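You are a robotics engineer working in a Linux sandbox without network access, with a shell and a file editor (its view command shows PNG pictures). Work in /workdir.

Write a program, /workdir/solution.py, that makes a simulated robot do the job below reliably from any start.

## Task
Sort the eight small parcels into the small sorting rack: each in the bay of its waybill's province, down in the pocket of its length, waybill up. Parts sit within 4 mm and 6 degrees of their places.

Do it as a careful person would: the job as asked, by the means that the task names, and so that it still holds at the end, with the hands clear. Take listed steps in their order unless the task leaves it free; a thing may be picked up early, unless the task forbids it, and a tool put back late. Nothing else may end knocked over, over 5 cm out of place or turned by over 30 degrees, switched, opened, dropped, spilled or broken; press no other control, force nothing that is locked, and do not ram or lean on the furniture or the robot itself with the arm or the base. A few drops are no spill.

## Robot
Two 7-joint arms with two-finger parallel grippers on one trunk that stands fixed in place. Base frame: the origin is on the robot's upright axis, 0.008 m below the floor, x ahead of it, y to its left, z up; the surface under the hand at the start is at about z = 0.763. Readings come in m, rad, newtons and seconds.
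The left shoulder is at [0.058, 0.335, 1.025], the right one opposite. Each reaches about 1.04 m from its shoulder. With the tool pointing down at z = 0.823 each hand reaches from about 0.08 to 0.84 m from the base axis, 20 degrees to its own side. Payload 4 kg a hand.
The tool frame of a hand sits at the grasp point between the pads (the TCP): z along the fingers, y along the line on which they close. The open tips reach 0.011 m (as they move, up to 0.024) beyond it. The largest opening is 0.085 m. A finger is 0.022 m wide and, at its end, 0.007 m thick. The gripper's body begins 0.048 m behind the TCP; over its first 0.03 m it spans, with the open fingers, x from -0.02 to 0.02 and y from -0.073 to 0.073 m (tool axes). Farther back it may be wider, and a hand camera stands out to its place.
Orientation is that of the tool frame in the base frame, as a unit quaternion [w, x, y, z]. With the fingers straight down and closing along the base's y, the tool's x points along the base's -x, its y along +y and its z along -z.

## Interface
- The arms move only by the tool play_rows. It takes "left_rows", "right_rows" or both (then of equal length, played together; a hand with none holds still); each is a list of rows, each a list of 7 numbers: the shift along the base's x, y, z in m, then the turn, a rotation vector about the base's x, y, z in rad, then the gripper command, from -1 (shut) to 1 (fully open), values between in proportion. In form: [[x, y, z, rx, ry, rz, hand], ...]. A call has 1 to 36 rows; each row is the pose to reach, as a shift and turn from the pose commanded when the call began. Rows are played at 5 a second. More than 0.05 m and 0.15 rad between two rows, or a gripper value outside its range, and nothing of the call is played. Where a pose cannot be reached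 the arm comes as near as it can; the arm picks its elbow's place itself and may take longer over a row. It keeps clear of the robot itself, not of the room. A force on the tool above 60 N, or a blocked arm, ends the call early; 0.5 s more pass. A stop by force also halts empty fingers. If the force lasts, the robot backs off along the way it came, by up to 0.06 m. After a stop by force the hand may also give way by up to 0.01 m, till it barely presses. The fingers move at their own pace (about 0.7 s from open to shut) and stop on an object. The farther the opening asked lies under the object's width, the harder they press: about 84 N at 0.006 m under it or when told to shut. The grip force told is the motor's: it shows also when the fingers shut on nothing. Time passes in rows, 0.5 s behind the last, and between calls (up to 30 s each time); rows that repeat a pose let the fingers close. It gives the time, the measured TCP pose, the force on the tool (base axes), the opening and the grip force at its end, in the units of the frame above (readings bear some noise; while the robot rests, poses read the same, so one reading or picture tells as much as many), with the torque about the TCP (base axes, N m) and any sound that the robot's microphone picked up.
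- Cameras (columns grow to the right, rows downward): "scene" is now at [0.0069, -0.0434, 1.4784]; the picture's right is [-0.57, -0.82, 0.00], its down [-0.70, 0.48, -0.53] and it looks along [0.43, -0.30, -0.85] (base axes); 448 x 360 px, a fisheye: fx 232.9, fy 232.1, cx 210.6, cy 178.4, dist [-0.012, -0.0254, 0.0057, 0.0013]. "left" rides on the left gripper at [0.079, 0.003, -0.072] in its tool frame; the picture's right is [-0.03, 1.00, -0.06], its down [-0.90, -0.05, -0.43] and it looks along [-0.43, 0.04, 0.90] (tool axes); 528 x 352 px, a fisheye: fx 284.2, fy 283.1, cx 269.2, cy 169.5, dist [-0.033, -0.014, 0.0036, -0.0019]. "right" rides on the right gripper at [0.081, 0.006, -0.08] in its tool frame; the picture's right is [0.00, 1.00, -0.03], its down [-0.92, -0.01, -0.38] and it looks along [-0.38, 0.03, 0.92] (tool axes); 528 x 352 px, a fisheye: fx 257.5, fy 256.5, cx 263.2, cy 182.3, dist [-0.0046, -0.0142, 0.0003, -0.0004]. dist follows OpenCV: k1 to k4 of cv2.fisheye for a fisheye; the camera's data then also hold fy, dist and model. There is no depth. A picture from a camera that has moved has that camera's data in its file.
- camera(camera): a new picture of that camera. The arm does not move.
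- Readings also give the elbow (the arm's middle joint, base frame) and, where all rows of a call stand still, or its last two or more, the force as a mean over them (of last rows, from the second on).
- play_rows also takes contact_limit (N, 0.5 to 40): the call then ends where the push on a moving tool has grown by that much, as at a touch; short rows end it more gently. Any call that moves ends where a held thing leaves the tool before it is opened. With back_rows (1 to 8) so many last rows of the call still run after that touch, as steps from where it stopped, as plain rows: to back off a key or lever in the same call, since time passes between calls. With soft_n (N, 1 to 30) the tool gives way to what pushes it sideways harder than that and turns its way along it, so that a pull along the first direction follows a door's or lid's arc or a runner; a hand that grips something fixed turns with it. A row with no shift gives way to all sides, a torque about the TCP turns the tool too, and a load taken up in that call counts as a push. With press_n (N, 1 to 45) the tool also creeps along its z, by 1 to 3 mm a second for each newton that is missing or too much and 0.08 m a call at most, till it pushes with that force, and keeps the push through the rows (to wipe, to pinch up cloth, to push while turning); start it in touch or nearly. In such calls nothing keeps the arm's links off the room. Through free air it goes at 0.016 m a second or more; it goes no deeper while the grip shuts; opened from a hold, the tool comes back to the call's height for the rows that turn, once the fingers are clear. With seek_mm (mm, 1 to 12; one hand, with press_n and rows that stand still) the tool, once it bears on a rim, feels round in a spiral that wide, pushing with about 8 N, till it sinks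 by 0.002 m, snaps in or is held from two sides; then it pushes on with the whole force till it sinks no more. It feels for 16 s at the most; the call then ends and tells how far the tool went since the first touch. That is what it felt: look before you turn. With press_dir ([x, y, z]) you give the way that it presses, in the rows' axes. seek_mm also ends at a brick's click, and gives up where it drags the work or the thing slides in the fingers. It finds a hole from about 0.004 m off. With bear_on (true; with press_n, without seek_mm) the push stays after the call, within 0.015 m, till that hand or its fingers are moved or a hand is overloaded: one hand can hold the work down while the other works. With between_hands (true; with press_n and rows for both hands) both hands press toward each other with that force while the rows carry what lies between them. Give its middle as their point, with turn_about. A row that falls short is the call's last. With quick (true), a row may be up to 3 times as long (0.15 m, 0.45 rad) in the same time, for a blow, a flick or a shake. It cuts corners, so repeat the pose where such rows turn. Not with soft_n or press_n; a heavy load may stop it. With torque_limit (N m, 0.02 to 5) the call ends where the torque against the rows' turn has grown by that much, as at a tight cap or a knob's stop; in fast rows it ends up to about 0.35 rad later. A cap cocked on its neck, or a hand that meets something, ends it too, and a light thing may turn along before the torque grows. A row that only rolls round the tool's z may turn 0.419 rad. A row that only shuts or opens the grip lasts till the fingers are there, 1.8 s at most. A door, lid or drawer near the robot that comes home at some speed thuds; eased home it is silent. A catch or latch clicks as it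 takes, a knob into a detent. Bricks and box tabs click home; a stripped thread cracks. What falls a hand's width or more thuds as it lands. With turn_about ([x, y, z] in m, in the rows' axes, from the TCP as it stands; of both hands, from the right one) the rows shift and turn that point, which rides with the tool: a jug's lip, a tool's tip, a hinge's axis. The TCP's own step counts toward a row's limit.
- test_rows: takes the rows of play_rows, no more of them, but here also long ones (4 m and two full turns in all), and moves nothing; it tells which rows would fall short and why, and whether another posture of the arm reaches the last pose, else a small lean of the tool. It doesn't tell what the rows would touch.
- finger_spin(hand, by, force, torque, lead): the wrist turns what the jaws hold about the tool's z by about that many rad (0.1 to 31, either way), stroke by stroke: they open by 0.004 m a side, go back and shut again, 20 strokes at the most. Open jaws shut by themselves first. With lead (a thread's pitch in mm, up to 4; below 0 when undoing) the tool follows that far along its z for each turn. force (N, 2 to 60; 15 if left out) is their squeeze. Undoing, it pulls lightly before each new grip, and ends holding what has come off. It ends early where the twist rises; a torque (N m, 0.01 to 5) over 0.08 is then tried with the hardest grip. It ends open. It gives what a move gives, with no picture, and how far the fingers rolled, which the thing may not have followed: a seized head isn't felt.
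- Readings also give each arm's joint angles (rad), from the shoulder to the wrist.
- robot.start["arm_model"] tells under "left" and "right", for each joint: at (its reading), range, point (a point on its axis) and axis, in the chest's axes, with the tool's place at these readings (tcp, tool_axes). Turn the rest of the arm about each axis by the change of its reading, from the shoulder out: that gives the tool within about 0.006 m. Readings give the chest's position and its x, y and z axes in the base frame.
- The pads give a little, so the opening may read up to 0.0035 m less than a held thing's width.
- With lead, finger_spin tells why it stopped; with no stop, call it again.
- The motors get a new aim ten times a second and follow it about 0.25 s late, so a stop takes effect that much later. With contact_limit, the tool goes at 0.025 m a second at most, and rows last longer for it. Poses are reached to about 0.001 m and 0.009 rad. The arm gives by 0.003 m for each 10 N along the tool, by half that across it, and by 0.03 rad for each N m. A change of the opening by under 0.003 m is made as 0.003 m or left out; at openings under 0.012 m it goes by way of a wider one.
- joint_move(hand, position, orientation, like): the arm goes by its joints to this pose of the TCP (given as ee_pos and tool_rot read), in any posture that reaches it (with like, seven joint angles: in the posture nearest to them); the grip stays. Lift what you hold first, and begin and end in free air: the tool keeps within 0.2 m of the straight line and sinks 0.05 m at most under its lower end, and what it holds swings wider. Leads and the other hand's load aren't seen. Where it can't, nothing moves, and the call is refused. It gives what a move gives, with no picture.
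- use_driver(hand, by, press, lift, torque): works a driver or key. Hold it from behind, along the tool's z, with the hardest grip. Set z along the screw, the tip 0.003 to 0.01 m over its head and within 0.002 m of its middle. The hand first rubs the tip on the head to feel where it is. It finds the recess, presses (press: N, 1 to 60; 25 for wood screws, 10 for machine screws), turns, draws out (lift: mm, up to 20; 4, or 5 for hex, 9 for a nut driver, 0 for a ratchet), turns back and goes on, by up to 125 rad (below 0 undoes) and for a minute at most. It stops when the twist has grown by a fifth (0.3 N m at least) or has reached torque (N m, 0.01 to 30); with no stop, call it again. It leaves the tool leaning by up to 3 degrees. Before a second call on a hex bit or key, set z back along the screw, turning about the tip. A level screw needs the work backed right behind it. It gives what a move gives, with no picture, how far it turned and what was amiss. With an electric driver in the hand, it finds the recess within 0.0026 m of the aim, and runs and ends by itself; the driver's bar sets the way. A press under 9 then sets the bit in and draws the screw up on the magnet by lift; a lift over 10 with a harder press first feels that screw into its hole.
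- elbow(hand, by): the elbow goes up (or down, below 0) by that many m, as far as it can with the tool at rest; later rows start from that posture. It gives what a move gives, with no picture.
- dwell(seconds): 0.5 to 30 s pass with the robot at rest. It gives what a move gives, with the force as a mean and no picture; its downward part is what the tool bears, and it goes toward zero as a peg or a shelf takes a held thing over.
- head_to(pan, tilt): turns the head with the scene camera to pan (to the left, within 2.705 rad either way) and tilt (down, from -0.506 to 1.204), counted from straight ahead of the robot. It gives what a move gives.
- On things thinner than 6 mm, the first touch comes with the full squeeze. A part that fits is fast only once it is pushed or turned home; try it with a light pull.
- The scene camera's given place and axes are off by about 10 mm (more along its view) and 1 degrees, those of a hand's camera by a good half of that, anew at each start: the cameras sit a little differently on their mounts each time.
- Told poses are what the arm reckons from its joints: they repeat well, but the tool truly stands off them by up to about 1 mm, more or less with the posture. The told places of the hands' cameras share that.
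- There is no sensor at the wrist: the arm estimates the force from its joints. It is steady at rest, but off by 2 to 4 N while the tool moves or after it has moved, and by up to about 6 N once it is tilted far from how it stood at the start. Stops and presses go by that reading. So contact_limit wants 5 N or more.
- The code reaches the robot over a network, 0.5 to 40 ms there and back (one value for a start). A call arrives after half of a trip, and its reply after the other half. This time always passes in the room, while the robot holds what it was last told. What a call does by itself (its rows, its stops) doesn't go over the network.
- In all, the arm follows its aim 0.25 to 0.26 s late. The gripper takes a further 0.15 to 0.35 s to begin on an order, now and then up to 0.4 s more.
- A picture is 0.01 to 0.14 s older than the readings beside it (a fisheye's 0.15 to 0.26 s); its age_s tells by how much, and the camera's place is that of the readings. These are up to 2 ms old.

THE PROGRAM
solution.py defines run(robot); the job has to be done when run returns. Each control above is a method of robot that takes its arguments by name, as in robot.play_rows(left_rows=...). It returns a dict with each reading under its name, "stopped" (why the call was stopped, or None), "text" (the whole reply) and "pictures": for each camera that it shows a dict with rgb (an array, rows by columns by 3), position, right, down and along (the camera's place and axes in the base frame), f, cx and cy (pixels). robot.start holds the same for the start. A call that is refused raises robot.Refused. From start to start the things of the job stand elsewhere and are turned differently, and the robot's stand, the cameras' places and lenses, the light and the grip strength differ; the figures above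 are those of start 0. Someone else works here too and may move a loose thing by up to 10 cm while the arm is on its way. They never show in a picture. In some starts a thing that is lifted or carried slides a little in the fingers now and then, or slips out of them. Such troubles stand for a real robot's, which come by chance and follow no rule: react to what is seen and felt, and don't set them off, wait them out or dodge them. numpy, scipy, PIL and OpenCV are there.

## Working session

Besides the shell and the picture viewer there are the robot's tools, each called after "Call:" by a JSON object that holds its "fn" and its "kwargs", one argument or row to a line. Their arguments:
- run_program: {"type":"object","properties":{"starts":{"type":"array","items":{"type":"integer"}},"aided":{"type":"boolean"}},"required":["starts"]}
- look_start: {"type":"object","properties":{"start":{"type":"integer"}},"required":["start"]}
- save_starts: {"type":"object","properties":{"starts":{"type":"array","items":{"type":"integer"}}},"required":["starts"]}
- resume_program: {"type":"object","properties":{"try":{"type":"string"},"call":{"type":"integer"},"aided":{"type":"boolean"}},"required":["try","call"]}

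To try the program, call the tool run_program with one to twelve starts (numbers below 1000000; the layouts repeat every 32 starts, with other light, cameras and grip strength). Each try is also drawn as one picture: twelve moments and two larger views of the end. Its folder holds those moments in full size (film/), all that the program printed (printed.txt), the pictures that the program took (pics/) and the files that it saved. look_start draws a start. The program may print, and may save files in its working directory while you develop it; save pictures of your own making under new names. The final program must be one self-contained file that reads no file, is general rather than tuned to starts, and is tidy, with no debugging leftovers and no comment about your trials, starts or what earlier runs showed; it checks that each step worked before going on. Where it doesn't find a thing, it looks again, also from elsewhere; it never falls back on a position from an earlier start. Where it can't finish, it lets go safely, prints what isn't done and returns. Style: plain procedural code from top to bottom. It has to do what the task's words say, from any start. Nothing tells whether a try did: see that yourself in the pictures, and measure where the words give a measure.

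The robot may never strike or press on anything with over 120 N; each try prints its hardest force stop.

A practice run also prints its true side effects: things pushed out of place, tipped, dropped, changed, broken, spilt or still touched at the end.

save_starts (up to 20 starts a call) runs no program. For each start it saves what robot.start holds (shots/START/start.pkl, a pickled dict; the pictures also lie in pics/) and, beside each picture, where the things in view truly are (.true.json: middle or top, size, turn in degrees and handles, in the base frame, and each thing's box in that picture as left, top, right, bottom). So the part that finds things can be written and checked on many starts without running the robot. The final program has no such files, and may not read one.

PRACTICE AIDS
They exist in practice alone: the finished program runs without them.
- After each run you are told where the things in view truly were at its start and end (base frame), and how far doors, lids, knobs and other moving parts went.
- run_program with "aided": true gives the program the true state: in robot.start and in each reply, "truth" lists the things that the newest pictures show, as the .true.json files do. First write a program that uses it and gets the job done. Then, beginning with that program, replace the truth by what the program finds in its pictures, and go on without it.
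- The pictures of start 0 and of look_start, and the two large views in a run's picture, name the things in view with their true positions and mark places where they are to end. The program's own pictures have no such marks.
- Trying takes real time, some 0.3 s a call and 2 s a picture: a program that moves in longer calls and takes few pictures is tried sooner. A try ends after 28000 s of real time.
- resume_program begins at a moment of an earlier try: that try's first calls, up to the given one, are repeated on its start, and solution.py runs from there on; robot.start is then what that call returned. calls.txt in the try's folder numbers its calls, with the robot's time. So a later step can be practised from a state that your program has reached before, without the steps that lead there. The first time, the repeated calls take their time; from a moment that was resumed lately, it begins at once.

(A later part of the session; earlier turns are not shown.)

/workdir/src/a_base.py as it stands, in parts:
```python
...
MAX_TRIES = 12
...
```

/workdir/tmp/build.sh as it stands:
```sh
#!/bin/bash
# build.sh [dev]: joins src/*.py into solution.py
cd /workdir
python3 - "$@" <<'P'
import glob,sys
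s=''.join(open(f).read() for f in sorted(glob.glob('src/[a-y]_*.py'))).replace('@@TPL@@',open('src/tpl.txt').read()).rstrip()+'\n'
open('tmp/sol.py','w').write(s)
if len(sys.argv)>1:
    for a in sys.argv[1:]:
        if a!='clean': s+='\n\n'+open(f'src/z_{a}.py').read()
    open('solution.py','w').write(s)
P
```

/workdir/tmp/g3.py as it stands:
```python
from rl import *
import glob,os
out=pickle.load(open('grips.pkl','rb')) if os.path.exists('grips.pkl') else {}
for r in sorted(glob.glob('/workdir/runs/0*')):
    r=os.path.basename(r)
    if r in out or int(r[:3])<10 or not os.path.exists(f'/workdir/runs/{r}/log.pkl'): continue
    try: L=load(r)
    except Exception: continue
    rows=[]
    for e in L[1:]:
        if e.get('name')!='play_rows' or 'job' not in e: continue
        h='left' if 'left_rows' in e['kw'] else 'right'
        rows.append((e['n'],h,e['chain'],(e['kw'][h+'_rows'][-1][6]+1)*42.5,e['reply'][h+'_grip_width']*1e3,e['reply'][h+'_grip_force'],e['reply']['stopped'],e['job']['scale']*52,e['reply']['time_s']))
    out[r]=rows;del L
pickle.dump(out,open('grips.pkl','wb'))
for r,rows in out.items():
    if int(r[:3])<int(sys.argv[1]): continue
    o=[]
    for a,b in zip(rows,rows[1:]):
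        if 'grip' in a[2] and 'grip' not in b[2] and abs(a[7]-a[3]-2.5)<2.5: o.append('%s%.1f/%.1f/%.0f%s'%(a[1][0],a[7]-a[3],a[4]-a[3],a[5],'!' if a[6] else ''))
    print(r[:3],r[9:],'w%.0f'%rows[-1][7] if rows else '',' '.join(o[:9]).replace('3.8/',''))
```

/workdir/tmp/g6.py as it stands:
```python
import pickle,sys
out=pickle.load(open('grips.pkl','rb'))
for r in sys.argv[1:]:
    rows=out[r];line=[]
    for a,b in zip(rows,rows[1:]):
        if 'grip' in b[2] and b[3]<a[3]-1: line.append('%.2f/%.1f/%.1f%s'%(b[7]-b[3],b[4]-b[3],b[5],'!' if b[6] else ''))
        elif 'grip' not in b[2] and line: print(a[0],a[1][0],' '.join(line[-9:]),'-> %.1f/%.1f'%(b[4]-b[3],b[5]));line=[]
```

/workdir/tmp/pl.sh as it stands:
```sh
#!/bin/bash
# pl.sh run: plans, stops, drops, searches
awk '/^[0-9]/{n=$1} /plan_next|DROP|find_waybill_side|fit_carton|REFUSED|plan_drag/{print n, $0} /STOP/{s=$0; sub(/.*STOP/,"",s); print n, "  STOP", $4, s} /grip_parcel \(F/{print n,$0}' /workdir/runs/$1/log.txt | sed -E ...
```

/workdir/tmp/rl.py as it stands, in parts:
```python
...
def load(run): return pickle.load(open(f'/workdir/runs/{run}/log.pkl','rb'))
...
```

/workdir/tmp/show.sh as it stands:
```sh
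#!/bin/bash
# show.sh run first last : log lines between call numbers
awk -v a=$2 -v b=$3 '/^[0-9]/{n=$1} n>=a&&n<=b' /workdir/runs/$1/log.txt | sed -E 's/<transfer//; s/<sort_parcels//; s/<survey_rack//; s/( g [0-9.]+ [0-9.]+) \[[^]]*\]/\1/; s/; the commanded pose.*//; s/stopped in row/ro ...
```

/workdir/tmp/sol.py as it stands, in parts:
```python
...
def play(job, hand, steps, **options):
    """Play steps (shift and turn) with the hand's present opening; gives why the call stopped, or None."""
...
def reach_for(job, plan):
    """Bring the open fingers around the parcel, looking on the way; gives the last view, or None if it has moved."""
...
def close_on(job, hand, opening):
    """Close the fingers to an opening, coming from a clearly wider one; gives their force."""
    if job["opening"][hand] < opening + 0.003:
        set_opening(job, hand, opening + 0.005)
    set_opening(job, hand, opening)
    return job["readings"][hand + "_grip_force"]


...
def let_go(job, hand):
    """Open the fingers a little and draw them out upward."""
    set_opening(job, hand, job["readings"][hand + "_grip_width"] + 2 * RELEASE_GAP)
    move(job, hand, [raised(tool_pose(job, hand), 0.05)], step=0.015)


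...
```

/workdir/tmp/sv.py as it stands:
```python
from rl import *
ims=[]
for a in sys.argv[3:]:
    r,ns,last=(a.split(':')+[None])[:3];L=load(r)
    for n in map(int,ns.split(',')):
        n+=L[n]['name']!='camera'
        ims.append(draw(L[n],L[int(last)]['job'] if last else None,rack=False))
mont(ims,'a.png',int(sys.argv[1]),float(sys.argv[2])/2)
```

```bash
cd /workdir/tmp && python3 g3.py 41; python3 - <<'E'
import pickle
out=pickle.load(open('grips.pkl','rb'))
rows=out['041_start137']
i=next(i for i,x in enumerate(rows) if x[6])
print(' | '.join('%d %.2f/%.1f/%.1f%s'%(x[0],x[7]-x[3],x[4]-x[3],x[5],'!' if x[6] else '') for x in rows[:i+3] if x[7]-x[3]>0 and 'grip' in x[2]))
E
./pl.sh 041_start128 | head -24
```

```text
041 128 w56 r3.0/19 r3.0/23 r3.0/24 r3.0/25 r3.0/23 l3.0/22 l3.0/24 l3.0/24 r3.0/22
041 129 w49 r0.6/0.2/3 r1.1/0.4/4 r0.6/0.2/2 r0.9/0.5/4 l0.6/0.2/2 l0.9/0.2/4 l0.9/0.2/4 l0.9/0.2/3
041 130 w53 r3.0/8 r3.0/9 r3.0/9 r3.0/9 r3.0/8 l3.0/9 l3.0/8 l3.0/9 l3.0/8
041 131 w56 r3.4/21 r3.4/20 r3.4/27 r3.4/26 l3.4/18 l3.4/27 l3.4/26 l3.4/26
041 132 w48 r3.6/19 r3.6/18 r3.6/20 r3.6/19 l3.2/17 l3.6/20 l3.6/20 l3.6/18
041 133 w48 r2.7/19 r2.7/16 r3.1/21 l2.3/14 l1.6/13 l0.8/0.5/4 l0.7/0.4/4 l0.8/0.8/3 r0.8/0.5/4
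041 134 w54 r2.4/18 r2.7/14 r2.7/19 r2.4/19 l2.7/14 l2.4/19 l2.7/19 l2.7/19
041 135 w51 r3.4/16 r3.4/14 r3.4/14 r3.4/14 l3.4/15 l3.4/14 l3.4/15 l3.4/14
041 136 w56 r2.8/11 r2.8/10 r2.8/11 r3.2/11 r2.8/11 l2.8/10 l2.8/12 l2.8/11 l2.8/11
041 137 w56 r0.9/0.5/2 r1.5/0.8/3 r1.2/0.8/2 r0.9/0.5/2 l1.2/0.8/2 l1.5/1.1/3 l1.1/0.7/2
041 138 w51 r3.6/15 r3.6/18 r3.6/16 r3.6/17 r3.6/17 r3.6/17 l3.6/17 r3.6/17
041 139 w51 r2.7/13 r2.7/12 r2.7/15 r2.7/12 l2.7/16 l2.7/13 l2.7/13 l2.7/16 l2.7/14
49 0.60/0.2/1.3 | 51 0.75/0.6/1.0 | 53 0.90/0.5/2.3 | 56 0.90/0.5/2.0 | 75 0.60/0.5/1.2 | 77 0.85/0.7/0.2 | 79 1.10/0.7/2.5 | 81 1.10/0.7/1.9 | 83 1.10/0.7/1.9 | 85 1.10/0.7/0.7 | 87 1.35/0.9/2.2 | 89 1.50/0.8/3.3 | 91 1.50/0.8/2.8 | 110 0.60/0.2/1.6 | 112 0.75/0.6/0.8 | 114 0.90/0.5/2.2 | 116 1.05/0.6/1.0 | 118 1.20/0.8/2.5 | 120 1.20/0.8/2.5 | 139 0.60/0.2/1.5 | 141 0.75/0.6/0.7 | 143 0.90/0.5/2.6 | 145 0.90/0.5/2.0 | 165 0.60/0.2/1.3 | 167 0.75/0.6/0.5 | 169 0.90/0.5/2.2 | 171 1.05/0.6/1.1 | 173 1.20/0.8/2.2 | 175 1.35/0.9/1.4 | 177 1.50/0.2/0.0! | 179 1.65/0.3/0.2
61 STOP move<lower_into_pocket<transfer<sort_parcels  2  contact
73 STOP move<carry<transfer<sort_parcels  17  the held thing left the tool
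95 STOP move<lower_into_pocket<transfer<sort_parcels  4  contact
161 STOP move<carry<transfer<sort_parcels  5  the held thing left the tool
193 STOP move<carry<transfer<sort_parcels  7  the held thing left the tool
220 plan_drag SHAs right -0.0 [685 -389 880 0 0 0] [0 -25 0]
220 False
235 fit_carton [698.9 -362.1 793.7 174.4 0 83.9] 0.24
235 find_waybill_side [699.2 -359.1 766.5 174.4 0 173.9]
235 plan_drag SHAs right -0.0 [699 -362 848 0 0 0] [0 -25 0]
235 False
252 fit_carton [699.4 -364.1 791 165.2 0 -90.1] 0.25
252 find_waybill_side [699.4 -364.1 763.6 165.2 0 179.9]
252 plan_drag SHAs right -0.0 [699 -364 842 0 0 0] [13 -22 0]
252 False
269 fit_carton [699.9 -364.5 791.1 -15.2 -0.1 -89.9] 0.25
269 find_waybill_side [699.9 -364.4 763.7 -15.2 -0.1 -179.9]
269 plan_drag SHAs right -0.0 [700 -364 842 0 0 0] [13 -22 0]
269 False
286 fit_carton [699.9 -363.7 790.7 162.3 0.1 179.2] 0.25
286 find_waybill_side [700.1 -363.4 763.3 162.3 0.1 179.2]
286 plan_drag SHAs right -0.0 [700 -364 842 0 0 0] [13 -22 0]
286 False
303 fit_carton [698.6 -363.1 792.5 -14.9 -0.1 -86.8] 0.25
```

```bash
cd /workdir/tmp && ./show.sh 041_start128 192 196 | cut -c1-150;  ./show.sh 041_start128 220 228 | cut -c1-150; ./show.sh 041_start128 236 241 | cut -c1-150; python3 g6.py 041_start137 | tail -4 | cut -c1-200; python3 sv.py 3 1 041_start128:195,226,228,230,232,234
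```

```text
192 418.7 r set_opening<close_on<grip_parcel [616.6 261.1 812.7] [3.1 28.3 -0.2] F [2.0, -3.5, 2.3] g 0.0556 22.5 
 grip_parcel (True, np.True_)
193 420.6 r move<carry [625.1 217.3 887.7] [3. 28.6 -0.2] F [1.7, -1.2, 1.5] g 0.0525 0.1 STOP row 7: the held thing left the tool
194 422.1 r set_opening<let_go [625.1 217.2 887.9] [2.9 28.7 -0.1] F [-0.3, -2.8, 1.3] g 0.0623 0.0 
195 423.8 r move<let_go [624.9 217.6 938. ] [2.9 28.7 -0.1] F [1.1, -2.6, 0.3] g 0.0623 0.0 
196 PIC right transfer 675 100
 note_parcels [JIAl, HENl]
220 PIC right transfer 759 115
 note_parcels [JIAl, ZHEl, JIAs, ZHEs]
 plan_drag ((SHANDONG, short), right, -0.0, ([685., -389., 880., 0., -0., -0.]), ([0., -25., 0.]))
 plan_next False
221 494.0 r move<travel<drag [684.4 -388.3 920.3] [0. -0. 0.2] F [-1.5, -2.4, 0.1] g 0.0 66.9 
222 496.1 r move<drag [685.3 -389.5 890.6] [0. -0. 0.2] F [0.0, -1.0, 2.3] g 0.0 67.2 
223 503.0 r drag [685.7 -415. 858.9] [0. -0. 0.2] F [1.0, -0.3, 1.0] g 0.0 66.7 
224 504.7 r move<drag [685.8 -414.3 909.1] [-0. -0.1 -0.3] F [-0.6, -0.6, -0.8] g 0.0 67.1 
225 507.1 r move<travel<look_at<search<drag [593.3 -383.4 1035.3] [-0.2 23. 0. ] F [0.7, -2.6, 0.8] g 0.0851 0.1 
226 PIC right look_at<search<drag 784 120
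 note_parcels [HENs, SHAl, JIAl, ZHEl, JIAs, HENl, ZHEs]
227 517.7 r move<travel<look_at<search<drag [683.9 -336.6 987.8] [86. -19.9 0.4] F [0.6, -3.1, -0.7] g 0.0851 0.0 
228 PIC right look_at<search<drag 798 126
 note_parcels [ZHEs]
236 566.5 r move<travel<park<unwind<make_room<drag [420.4 -578.1 1080. ] [0.2 17.1 -0.3] F [0.5, -3.1, 2.6] g 0.0851 0.1 
237 576.7 r unwind<make_room<drag [420.1 -420. 1080. ] [-0.3 17.7 -0.3] F [-0.9, -3.0, 1.4] g 0.0851 0.1 
238 580.2 r move<travel<drag [698.6 -362.1 887.1] [-0.1 -0. 0.3] F [0.8, -1.8, 1.6] g 0.0 66.9 
239 582.3 r move<drag [699. -362.1 858.1] [0.3 -0.3 -0.1] F [0.3, -1.5, 2.1] g 0.0 67.0 
240 589.2 r drag [699. -386. 842.8] [0.5 -0.2 0. ] F [-0.4, -0.1, 5.0] g 0.0 66.6 
241 590.9 r move<drag [699.4 -387.2 890.6] [0.3 -0.3 -0.1] F [0.0, -0.8, 0.0] g 0.0 66.5 
259 l 6.30/0.3/0.0 6.45/0.4/0.2 6.60/0.6/0.1 6.75/0.7/0.0 6.90/0.5/1.4 7.05/0.6/0.3 7.20/0.3/2.2 7.35/0.9/0.6 7.50/0.6/2.7 -> 0.6/2.4
287 l 0.60/0.2/1.9 0.75/0.6/0.9 0.90/0.5/2.0 1.05/0.6/1.0 1.20/0.8/2.6 -> 0.8/2.4
321 l 0.60/0.5/0.7 0.85/0.7/0.0 1.10/0.7/2.4 1.10/1.0/1.2 1.35/0.9/2.3 1.50/1.1/3.4 -> 1.1/3.4
345 l 0.60/0.2/1.1 0.85/0.7/0.7 1.10/0.7/2.4 -> 0.7/2.2
```

View /workdir/tmp/a.png

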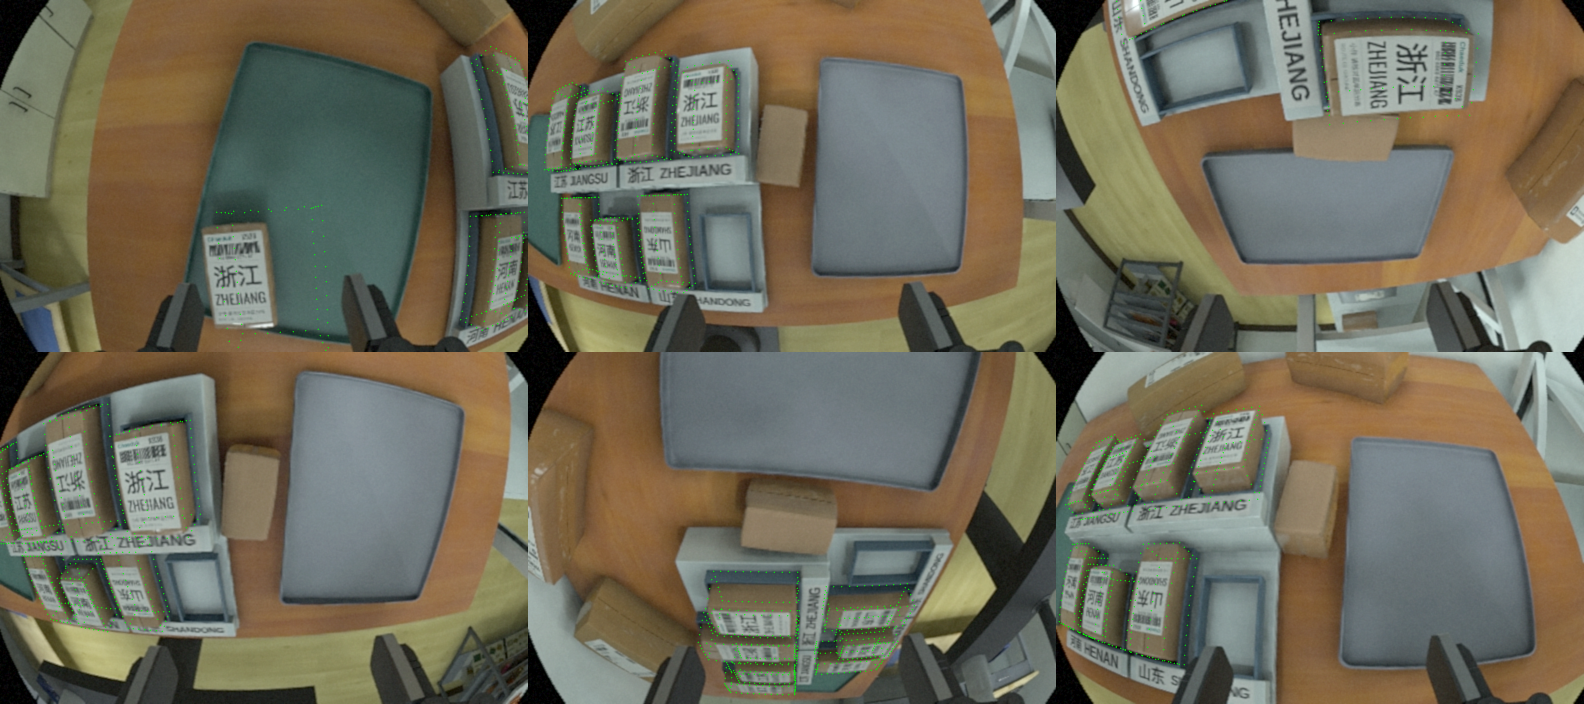

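```bash
cd /workdir && cat > src/z_exp.py <<'E'
_count = [0]
_G = open("grips.txt", "w")


def transfer(job, plan):
    hand, kind = plan["hand"], plan["kind"]
    job["tries"][kind].append(job["parcels"][kind] @ plan["grip"])
    view = reach_for(job, plan)
    if not view:
        return
    job["tries"][kind] *= MAX_TRIES
    _count[0] += 1
    w, r = plan["span"], job["readings"]
    line = []
    close_on(job, hand, w - 0.001)
    for q in (1.5, 1.75, 2.0, 2.0, 2.0, 2.2):
        close_on(job, hand, w + 0.003 - q / 1e3)
        p = r[hand + "_grip_width"]
        job["opening"][hand] = max(p - 0.0021, w - 0.0013)
        stop = play(job, hand, np.zeros((4, 6)))
        line.append("%.1f,%.1f:%.1f/%.1f%s" % ((w + 0.003 - p) * 1e3, (w - job["opening"][hand]) * 1e3, (w - r[hand + "_grip_width"]) * 1e3, r[hand + "_grip_force"], "!" if stop else ""))
    print(kind[0][:3], kind[1][0], hand[0], " ".join(line), file=_G, flush=True)
    let_go(job, hand)
    if _count[0] == 8:
        raise SystemExit


_run = run


def run(robot):
    with contextlib.suppress(SystemExit):
        _run(robot)
E
tmp/build.sh exp
```

```text
(no output)
```

Call:
{"fn": "run_program", "kwargs": {
  "starts": [23,137],
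  "aided": true
}}

```text
start 23: the program ran to its end; ended at 471 s after 261 calls; force stops 0; side effects: none; picture: runs/042_start23/film.png
truly, at the start (base frame, m): long small parcel middle [0.575, 0.27, 0.784], turned 96.0 degrees; short small parcel middle [0.53, -0.313, 0.787], turned -64.0 degrees; short small parcel middle [0.679, -0.418, 0.785], turned 147.0 degrees; long small parcel middle [0.667, -0.328, 0.782], turned -91.0 degrees; short small parcel middle [0.542, 0.188, 0.788], turned -78.0 degrees; long small parcel middle [0.521, -0.411, 0.783], turned 94.0 degrees; long small parcel middle [0.684, 0.168, 0.785], turned -93.0 degrees; short small parcel middle [0.689, 0.282, 0.786], turned -146.0 degrees; small sorting rack middle [0.573, -0.081, 0.796], turned -90.0 degrees; grey post tray middle [0.635, 0.227, 0.767], turned -93.0 degrees; green post tray middle [0.591, -0.375, 0.767], turned -91.0 degrees
truly, at the end (base frame, m): long small parcel middle [0.575, 0.27, 0.784], turned 96.0 degrees; short small parcel middle [0.53, -0.313, 0.787], turned -65.0 degrees; short small parcel middle [0.679, -0.418, 0.785], turned 147.0 degrees; long small parcel middle [0.667, -0.328, 0.782], turned -91.0 degrees; short small parcel middle [0.541, 0.188, 0.788], turned -78.0 degrees; long small parcel middle [0.521, -0.411, 0.783], turned 94.0 degrees; long small parcel middle [0.684, 0.168, 0.785], turned -94.0 degrees; short small parcel middle [0.689, 0.282, 0.786], turned -146.0 degrees; grey post tray middle [0.635, 0.227, 0.767], turned -93.0 degrees; small sorting rack middle [0.573, -0.081, 0.796], turned -90.0 degrees; green post tray middle [0.591, -0.375, 0.767], turned -91.0 degrees; parcel middle [0.888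, -0.095, 0.812], turned -71.0 degrees

start 137: the program ran to its end; ended at 515 s after 276 calls; force stops 0; side effects: none; picture: runs/042_start137/film.png
truly, at the start (base frame, m): long small parcel middle [0.745, -0.477, 0.782], turned 84.0 degrees; short small parcel middle [0.715, -0.376, 0.785], turned -50.0 degrees; short small parcel middle [0.548, 0.307, 0.783], turned -157.0 degrees; long small parcel middle [0.56, 0.21, 0.78], turned -91.0 degrees; short small parcel middle [0.693, 0.224, 0.786], turned -133.0 degrees; long small parcel middle [0.57, -0.385, 0.781], turned -86.0 degrees; long small parcel middle [0.68, 0.331, 0.783], turned 86.0 degrees; short small parcel middle [0.597, -0.474, 0.784], turned 12.0 degrees; green post tray middle [0.623, 0.272, 0.764], turned -91.0 degrees; small sorting rack middle [0.588, -0.068, 0.796], turned -102.0 degrees
truly, at the end (base frame, m): long small parcel middle [0.745, -0.476, 0.782], turned 84.0 degrees; short small parcel middle [0.715, -0.376, 0.785], turned -51.0 degrees; short small parcel middle [0.548, 0.306, 0.783], turned -157.0 degrees; long small parcel middle [0.56, 0.21, 0.78], turned -91.0 degrees; short small parcel middle [0.692, 0.224, 0.786], turned -134.0 degrees; long small parcel middle [0.571, -0.385, 0.781], turned -86.0 degrees; long small parcel middle [0.68, 0.332, 0.783], turned 86.0 degrees; short small parcel middle [0.597, -0.474, 0.784], turned 12.0 degrees; grey post tray middle [0.658, -0.423, 0.764], turned -85.0 degrees; parcel middle [0.973, -0.321, 0.814], turned -88.0 degrees; small sorting rack middle [0.588, -0.068, 0.796], turned -102.0 degrees; parcel middle [0.936, -0.118, 0.81], turned -70.0 degrees; green post tray middle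 [0.623, 0.272, 0.764], turned -91.0 degrees
```

```bash
cd /workdir && cat runs/042_start23/grips.txt; echo; cat runs/042_start137/grips.txt
```

```text
HEN s r 1.5,0.6:0.4/2.0 1.5,0.6:0.4/2.6 1.5,0.6:0.4/2.9 1.5,0.6:0.4/2.6 1.5,0.6:0.4/3.4 1.5,0.6:0.4/3.1
JIA s r 1.2,0.3:0.4/1.9 1.5,0.6:0.4/2.3 1.5,0.6:0.4/2.6 1.5,0.6:0.4/2.7 1.5,0.6:0.4/3.0 1.5,0.6:0.4/3.0
JIA l r 1.5,0.6:0.4/2.5 1.5,0.6:0.4/2.6 1.5,0.6:0.4/3.1 1.5,0.6:0.4/3.5 1.5,0.6:0.4/2.4 1.5,0.6:0.4/3.0
SHA s r 1.2,0.3:0.4/2.3 1.5,0.6:0.4/2.7 1.5,0.6:0.4/3.6 1.5,0.6:0.4/2.6 1.5,0.6:0.4/3.2 1.5,0.6:0.4/2.7
SHA l r 1.2,0.3:0.4/2.4 1.5,0.6:0.4/2.1 1.5,0.6:0.4/2.9 1.5,0.6:0.4/3.0 1.5,0.6:0.4/3.3 1.5,0.6:0.4/3.0
HEN l l 1.2,0.3:0.4/2.0 1.5,0.6:0.4/3.2 1.5,0.6:0.4/2.6 1.5,0.6:0.4/3.4 1.5,0.6:0.4/2.5 1.5,0.6:0.4/3.0
ZHE l l 1.2,0.3:0.4/1.9 1.5,0.6:0.4/3.4 1.5,0.6:0.4/2.9 1.5,0.6:0.4/2.9 1.5,0.6:0.4/2.8 1.5,0.6:0.4/3.2
ZHE s l 1.2,0.3:0.4/2.2 1.5,0.6:0.4/2.5 1.5,0.6:0.4/2.4 1.5,0.6:0.4/2.6 1.5,0.6:0.4/2.3 1.5,0.6:0.4/2.7

ZHE s r 1.4,0.5:0.4/2.5 1.9,1.0:0.7/3.5 1.9,1.0:0.7/3.7 1.9,1.0:0.7/3.6 1.9,1.0:0.7/3.7 1.9,1.0:0.7/3.3
ZHE l r 1.4,0.5:0.4/3.2 1.9,1.0:0.7/2.8 1.9,1.0:0.7/3.3 1.9,1.0:0.7/3.5 1.9,1.0:0.7/3.9 1.9,1.0:0.7/3.8
JIA s l 1.4,0.5:0.7/2.2 1.9,1.0:0.7/2.9 1.9,1.0:0.7/3.1 1.9,1.0:0.7/3.1 1.9,1.0:0.7/3.7 1.9,1.0:0.7/3.5
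HEN l l 1.4,0.5:0.4/2.9 1.9,1.0:0.7/3.5 1.9,1.0:0.7/3.6 1.9,1.0:0.7/3.9 1.9,1.0:0.7/4.1 1.9,1.0:0.7/3.6
SHA s l 1.4,0.5:0.4/2.5 1.9,1.0:0.7/3.1 1.9,1.0:0.7/3.7 1.9,1.0:0.7/3.4 1.9,1.0:0.7/3.5 1.9,1.0:0.7/3.8
SHA l l 1.4,0.5:0.4/3.2 1.4,0.5:-1.6/0.0 1.4,0.5:-1.6/0.1 1.4,0.5:-1.6/0.0 1.4,0.5:-1.6/0.1 1.4,0.5:-1.6/0.0
JIA l r 1.4,0.5:0.4/3.1 1.9,1.0:0.4/3.4 1.9,1.0:0.7/4.1 1.9,1.0:0.7/3.5 1.9,1.0:0.7/4.3 1.9,1.0:0.7/3.8
HEN s r 1.4,0.5:0.4/2.5 1.9,1.0:0.7/3.7 1.9,1.0:0.7/4.0 1.9,1.0:0.7/3.6 1.9,1.0:0.7/3.3 1.9,1.0:0.7/3.9
```

```bash
cd /workdir && cat tmp/build.sh && wc -l src/* && cat src/a_base.py src/c_move.py
```

```text
#!/bin/bash
# build.sh [dev]: joins src/*.py into solution.py
cd /workdir
python3 - "$@" <<'P'
import glob,sys
s=''.join(open(f).read() for f in sorted(glob.glob('src/[a-y]_*.py'))).replace('@@TPL@@',open('src/tpl.txt').read()).rstrip()+'\n'
open('tmp/sol.py','w').write(s)
if len(sys.argv)>1:
    for a in sys.argv[1:]:
        if a!='clean': s+='\n\n'+open(f'src/z_{a}.py').read()
    open('solution.py','w').write(s)
P
  221 src/a_base.py
  387 src/b_see.py
  122 src/c_move.py
  135 src/d_survey.py
  168 src/e_plan.py
  234 src/f_work.py
   20 src/tpl.txt
   24 src/z_drop.py
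   33 src/z_exp.py
   23 src/z_free.py
   22 src/z_grip.py
   28 src/z_lift.py
   84 src/z_log.py
   16 src/z_reach.py
   25 src/z_resume.py
 1542 total
"""Sort eight small parcels into the sorting rack by province and length.

The hand cameras find the rack and are calibrated on it. Each waybill is then read and located by matching its
print, and each parcel is gripped across its width, measured again in the fingers and lowered into its pocket.

Poses are 4 x 4 matrices in the base frame. The rack's frame lies on the table under its middle, with x toward its
back. A parcel's frame lies in the middle of its waybill, with x along its length and z out of the waybill. Sizes
of rack and parcels are design sizes, to be multiplied by the scale that is measured on the rack.
"""
import base64
import contextlib
import functools
import itertools
import zlib

import cv2
import numpy as np
from scipy.linalg import block_diag
from scipy.optimize import linear_sum_assignment
from scipy.spatial.transform import Rotation

PARCEL_WIDTH = 0.052
PARCEL_LENGTH = {"long": 0.115, "short": 0.085}
PARCEL_HEIGHTS = {"long": (0.036, 0.042), "short": (0.042, 0.048)}
TRAY_FLOOR = 0.004

RACK_HALF_WIDTH = 0.160
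ROW_DEPTH = 0.155
ROWS = ((-ROW_DEPTH, 0.016), (0.0, 0.060))  # front edge and floor height of each step
BAYS = [(front, middle, floor) for front, floor in ROWS for middle in (0.0802, -0.0802)]
POCKET_SIDE = {"long": 0.039, "short": -0.039}
POCKET_FRONT = 0.0306
POCKET_PLAY = 0.0023
WALL = 0.0023
RIM = 0.0137
POCKET_DEPTH = 0.0157
PLATE_SPAN = (0.001, 0.0272)
PLATE_HALF_WIDTH = 0.0773
PLATE_TOP = 0.0132
TABLE, BODY, BLUE, PLATE, OTHER = range(5)

HANDS = {"left": 1, "right": -1}
SHOULDER = np.array([0.058, 0.335, 1.025])
ARM_REACH = (0.26, 0.728)  # from the shoulder to the wrist, folded and stretched
WRIST_LENGTH = 0.31  # from the wrist to the TCP
ARM_DOUBT = (0.0005, 0.001)  # how far a hand may be shifted and turned from its reading
FULL_OPENING = 0.085
TOUCH_FORCE, LIGHT_GRIP, GRIP_STEP = 1.2, 2.3, 0.6
SOFT_CARTON = 0.00014  # how far a carton that counts as soft gives for each newton
FIRM_SQUEEZE = 0.0038  # how far the opening asked lies under the parcel's width in a firm grip
RELEASE_GAP = 0.0045
TRAVEL_HEIGHT = 0.18
WRIST_PARTS = [((-0.04, -0.04, -0.16), (0.04, 0.04, -0.08)), ((-0.05, -0.05, -0.28), (0.05, 0.05, -0.18)),
               ((0.04, -0.02, -0.11), (0.1, 0.02, -0.06))]
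# The hand's yaw and tilt, and the camera's distance, for a look from above and from four sides.
SEARCH_VIEWS = ((0, 0.4, 0.33), (1.5, -0.35, 0.27), (0, -0.2, 0.29), (-1.5, -0.35, 0.27), (0, 0.95, 0.29))
DRAG_LENGTH = 0.025
MAX_TRIES = 12
UP = np.array([0.0, 0.0, 1.0])

# The waybills' print: one 70 x 42 picture for each province, 1 mm a pixel, ink from 0 to 7.
PROVINCES = ("JIANGSU", "ZHEJIANG", "HENAN", "SHANDONG")
WAYBILL_PRINT = """
@@TPL@@
"""
INK = np.frombuffer(zlib.decompress(base64.b64decode(WAYBILL_PRINT)), np.uint8).reshape(4, 70, 42)
WAYBILLS = dict(zip(PROVINCES, 1 - INK.astype(np.float32) * 0.12))
KINDS = list(itertools.product(PROVINCES, PARCEL_LENGTH))


# ---------------------------------------------------------------- geometry

def frame(position=(0, 0, 0), turn=(0, 0, 0)):
    pose = np.eye(4)
    pose[:3, :3] = Rotation.from_rotvec(turn).as_matrix()
    pose[:3, 3] = position
    return pose


def apply(pose, points):
    return np.asarray(points) @ pose[:3, :3].T + pose[:3, 3]


def local(pose, points):
    return (np.asarray(points) - pose[:3, 3]) @ pose[:3, :3]


def moved(pose, shift=(0, 0, 0), turn=(0, 0, 0)):
    """The pose shifted and turned about its own origin, both in base axes."""
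    result = frame(pose[:3, 3] + shift, turn)
    result[:3, :3] = result[:3, :3] @ pose[:3, :3]
    return result


def at_height(pose, height):
    return moved(pose, UP * (height - pose[2, 3]))


def offset(start, end):
    """The shift and the turn that lead from one pose to another, in base axes."""
    return end[:3, 3] - start[:3, 3], Rotation.from_matrix(end[:3, :3] @ start[:3, :3].T).as_rotvec()


def norm(vector):
    return np.linalg.norm(vector, axis=-1)


def unit(vector):
    return vector / np.maximum(norm(vector), 1e-12)[..., None]


def near(pose, other, distance, angle):
    shift, turn = offset(pose, other)
    return norm(shift) <= distance and norm(turn) <= angle


def is_level(pose):
    return pose[2, 2] > 0.999


def heading(pose):
    return np.arctan2(-pose[0, 1], pose[1, 1])


def grid(rows, columns, pitch):
    """Points in a frame's xy plane, laid out like a picture that has x upward and y to the left."""
    x, y = np.mgrid[:rows, :columns]
    return np.dstack([(rows - 1) / 2 - x, (columns - 1) / 2 - y, 0 * x]) * pitch


def box_points(low, high, counts=(2, 2, 2)):
    return np.array(list(itertools.product(*map(np.linspace, low, high, counts))))


def box_distance(box, points):
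    """How far points lie outside a box (pose, low corner, high corner); below zero inside it."""
    pose, low, high = box
    excess = abs(local(pose, points) - (low + high) / 2) - (high - low) / 2
    return norm(np.maximum(excess, 0)) + np.minimum(excess.max(-1), 0)


def pocket_middle(bay, length):
    front, middle, floor = BAYS[bay]
    return np.array([front + POCKET_FRONT + POCKET_PLAY + PARCEL_LENGTH[length] / 2,
                     middle + POCKET_SIDE[length], floor])


def rack_parts():
    """The rack as boxes: low corners, high corners and materials."""
    parts = [(front, -RACK_HALF_WIDTH, 0, front + ROW_DEPTH, RACK_HALF_WIDTH, floor, BODY) for front, floor in ROWS]
    for bay, (front, middle, floor) in enumerate(BAYS):
        parts.append((front + PLATE_SPAN[0], middle - PLATE_HALF_WIDTH, floor,
                      front + PLATE_SPAN[1], middle + PLATE_HALF_WIDTH, floor + PLATE_TOP, PLATE))
        for length, size in PARCEL_LENGTH.items():
            x, y, _ = pocket_middle(bay, length)
            a, b, top = size / 2 + POCKET_PLAY, PARCEL_WIDTH / 2 + POCKET_PLAY, floor + RIM
            parts += [(x - a - WALL, y - b - WALL, floor, x + a + WALL, y - b, top, BLUE),
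                      (x - a - WALL, y + b, floor, x + a + WALL, y + b + WALL, top, BLUE),
                      (x - a - WALL, y - b, floor, x - a, y + b, top, BLUE),
                      (x + a, y - b, floor, x + a + WALL, y + b, top, BLUE)]
    parts = np.array(parts)
    return parts[:, :3], parts[:, 3:6], parts[:, 6].astype(int)


def rack_edge_points(lows, highs):
    """Points along the level edges of the rack's boxes, and the edges' directions."""
    points, directions = [], []
    for low, high in zip(lows, highs):
        for axis in np.eye(3)[:2]:
            count = int((high - low) @ axis / 0.007)
            if count > 1:
                edge = box_points(low + 0.005 * axis, high - 0.005 * axis, np.where(axis, count, 2))
                points.append(edge)
                directions.append(np.tile(axis, (len(edge), 1)))
    return np.vstack(points), np.vstack(directions)


RACK_LOWS, RACK_HIGHS, RACK_MATERIALS = rack_parts()
EDGE_POINTS, EDGE_DIRECTIONS = rack_edge_points(RACK_LOWS[2:], RACK_HIGHS[2:])
BOX_TURNS = [frame(turn=turn) for turn in Rotation.create_group("O").as_rotvec()]
BOTH_WAYS_ROUND = [frame(), frame(turn=np.pi * UP)]


def parcel_size(job, kind):
    height = job["heights"].get(kind, np.mean(PARCEL_HEIGHTS[kind[1]]))
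    return job["scale"] * np.array([PARCEL_LENGTH[kind[1]], PARCEL_WIDTH, height])


def parcel_box(job, kind, pose):
    size = parcel_size(job, kind)
    return pose, size * [-0.5, -0.5, -1], size * [0.5, 0.5, 0]


def parcel_points(job, kind, pose):
    _, low, high = parcel_box(job, kind, pose)
    return apply(pose, box_points(low, high, (7, 3, 3)))


def seat_pose(job, kind):
    """A parcel's pose when it is down in its pocket."""
    floor = pocket_middle(job["bays"][kind[0]], kind[1]) + UP * (RIM - POCKET_DEPTH)
    return job["rack"] @ frame(job["scale"] * floor + UP * parcel_size(job, kind))


def tip_reach(opening):
    """How far the fingertips reach beyond the TCP; they swing on links as they open."""
    return np.sqrt(0.057 ** 2 - (opening / 2 - 0.0063) ** 2) - 0.033


def hand_parts(opening):
    """The hand as boxes in the tool frame: pads, their backs, knuckles and links, then the palm."""
    y, tip = opening / 2, tip_reach(opening)
    parts = []
    for side in (1, -1):
        parts += [((-0.011, side * y, tip - 0.038), (0.011, side * (y + 0.0075), tip)),
                  ((-0.008, side * y, tip - 0.038), (0.008, side * (y + 0.012), tip - 0.011)),
                  ((-0.019, side * y, tip - 0.060), (0.019, side * (y + 0.014), tip - 0.039)),
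                  ((-0.014, side * y, -0.080), (0.014, side * (y + 0.031), tip - 0.045))]
    return parts + [((-0.02, -0.045, -0.08), (0.02, 0.045, -0.048))]



# ---------------------------------------------------------------- moving

def tool_pose(job, hand):
    w, x, y, z = job["readings"][hand + "_tool_rot"]
    return frame(job["readings"][hand + "_ee_pos"], Rotation.from_quat([x, y, z, w]).as_rotvec())


def hand_pose(position, yaw, tilt, roll=0.0):
    """Fingers down, the camera on the side given by yaw, and the fingers leaning toward that side by tilt."""
    return frame(position, Rotation.from_euler("ZYX", [yaw, -tilt, np.pi + roll]).as_rotvec())


def hand_numbers(pose):
    """The position, yaw, tilt and roll of a hand's pose."""
    return np.r_[pose[:3, 3], Rotation.from_matrix(pose[:3, :3] * [1, -1, -1]).as_euler("ZYX") * [1, -1, 1]]


def shoulder(hand):
    return SHOULDER * [1, HANDS[hand], 1]


def nearer_hand(point):
    return "left" if point[1] > 0 else "right"


def overreach(hand, pose):
    """How much the wrist would be too near to the shoulder, and how much too far from it."""
    distance = norm(apply(pose, [0, 0, -WRIST_LENGTH]) - shoulder(hand))
    return ARM_REACH[0] - distance, distance - ARM_REACH[1]


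def within_reach(hand, pose, pivot=None):
    """The pose, leant about the pivot (or else the TCP) as far as the arm needs it to reach there."""
    pivot = pose[:3, 3] if pivot is None else pivot
    lean = 0.01 * unit(np.cross(shoulder(hand) - pivot, pose[:3, 2]))
    for _ in range(70):
        too_near, too_far = overreach(hand, pose)
        if max(too_near, too_far) <= 0:
            break
        pose = frame(pivot, lean * np.sign(too_far)) @ frame(-pivot) @ pose
    return pose


def subdivided(poses, step):
    """Poses along the given ones, at most a step apart; the wrist never turns by way of its stop."""
    result = poses[:1]
    for start, end in zip(map(hand_numbers, poses), map(hand_numbers, poses[1:])):
        count = int(max(norm((end - start)[:3]), norm((end - start)[3:]) / 2.7) / step) + 1
        result += [hand_pose(numbers[:3], *numbers[3:]) for numbers in np.linspace(start, end, count + 1)[1:]]
    return result


def play(job, hand, steps, **options):
    """Play steps (shift and turn) with the hand's present opening; gives why the call stopped, or None."""
    command = float(np.clip(2 * job["opening"][hand] / FULL_OPENING - 1, -1, 1))
    reply = job["robot"].play_rows(**{hand + "_rows": [[*np.ravel(step).tolist(), command] for step in steps]},
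                                   **options)
    job["readings"].update(reply)
    return reply["stopped"]


def move(job, hand, poses, step=0.03, **options):
    """Move through the poses and come to rest; tells whether the hand got there without a stop."""
    poses = [within_reach(hand, pose) for pose in subdivided([tool_pose(job, hand), *poses], step)[1:]]
    poses = subdivided([tool_pose(job, hand), *poses], 0.04)[1:] + poses[-1:] * 2
    for first in range(0, len(poses), 26):
        start, part = tool_pose(job, hand), poses[first:first + 26]
        stopped = play(job, hand, [offset(start, pose) for pose in part], **options)
        if stopped or not near(tool_pose(job, hand), part[-1], 0.004, 0.035):
            job["fell_short"][hand] |= not stopped and not near(tool_pose(job, hand), part[-1], 0.006, 0.045)
            return False
    return True


def set_opening(job, hand, opening):
    job["opening"][hand] = min(opening, FULL_OPENING)
    play(job, hand, np.zeros((3, 6)))


def travel(job, hand, pose):
    """Take the empty hand to a pose, over all that stands on the table."""
    start, height = tool_pose(job, hand), job["rack"][2, 3] + TRAVEL_HEIGHT
    return move(job, hand, [at_height(end, height) for end in (start, pose) if end[2, 3] < height] + [pose])


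def park(job, hand, beyond=0.0):
    """Take the hand to its own side, well beyond the rack and the given y."""
    side, tool = HANDS[hand], tool_pose(job, hand)
    outward = max(side * job["rack"][1, 3] + 0.42, min(side * beyond + 0.25, 0.62), 0.38)
    if side * tool[1, 3] < outward - 0.02 or not near(tool, hand_pose((0.42, tool[1, 3], 1.08), 0, 0.3), 0.03, 0.2):
        travel(job, hand, hand_pose((0.42, side * outward, 1.08), 0, 0.3))


def unwind(job, hand):
    """Bring an arm that has got twisted back to its first posture, high over the table."""
    park(job, hand)
    if tool_pose(job, hand)[2, 3] > job["rack"][2, 3] + TRAVEL_HEIGHT - 0.03:
        with contextlib.suppress(job["robot"].Refused):
            job["readings"].update(job["robot"].joint_move(hand=hand, **job["home"][hand]))
    job["fell_short"][hand] = False


def make_room(job, hand, pose):
    """Get a hand ready to go to a pose, with the other one out of its way."""
    job["busy_hand"] = hand
    for other in set(HANDS) - {hand}:
        park(job, other, pose[1, 3])
    for either in HANDS:
        angles = np.abs(job["readings"][either + "_joint angles"])
        if job["fell_short"][either] or angles[0] > 2.6 or angles[4] > 2.0:
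            unwind(job, either)


def turn_cameras_outward(job):
    """Park both hands, each wrist turning toward the middle of its range, and note their postures."""
    readings = job["readings"]
    for hand, side in HANDS.items():
        play(job, hand, [np.r_[0, 0, 0, 0.1 * side * np.sign(readings[hand + "_joint angles"][6]) * UP]])
        park(job, hand)
        job["home"][hand] = {"position": readings[hand + "_ee_pos"], "orientation": readings[hand + "_tool_rot"],
                             "like": readings[hand + "_joint angles"]}
```

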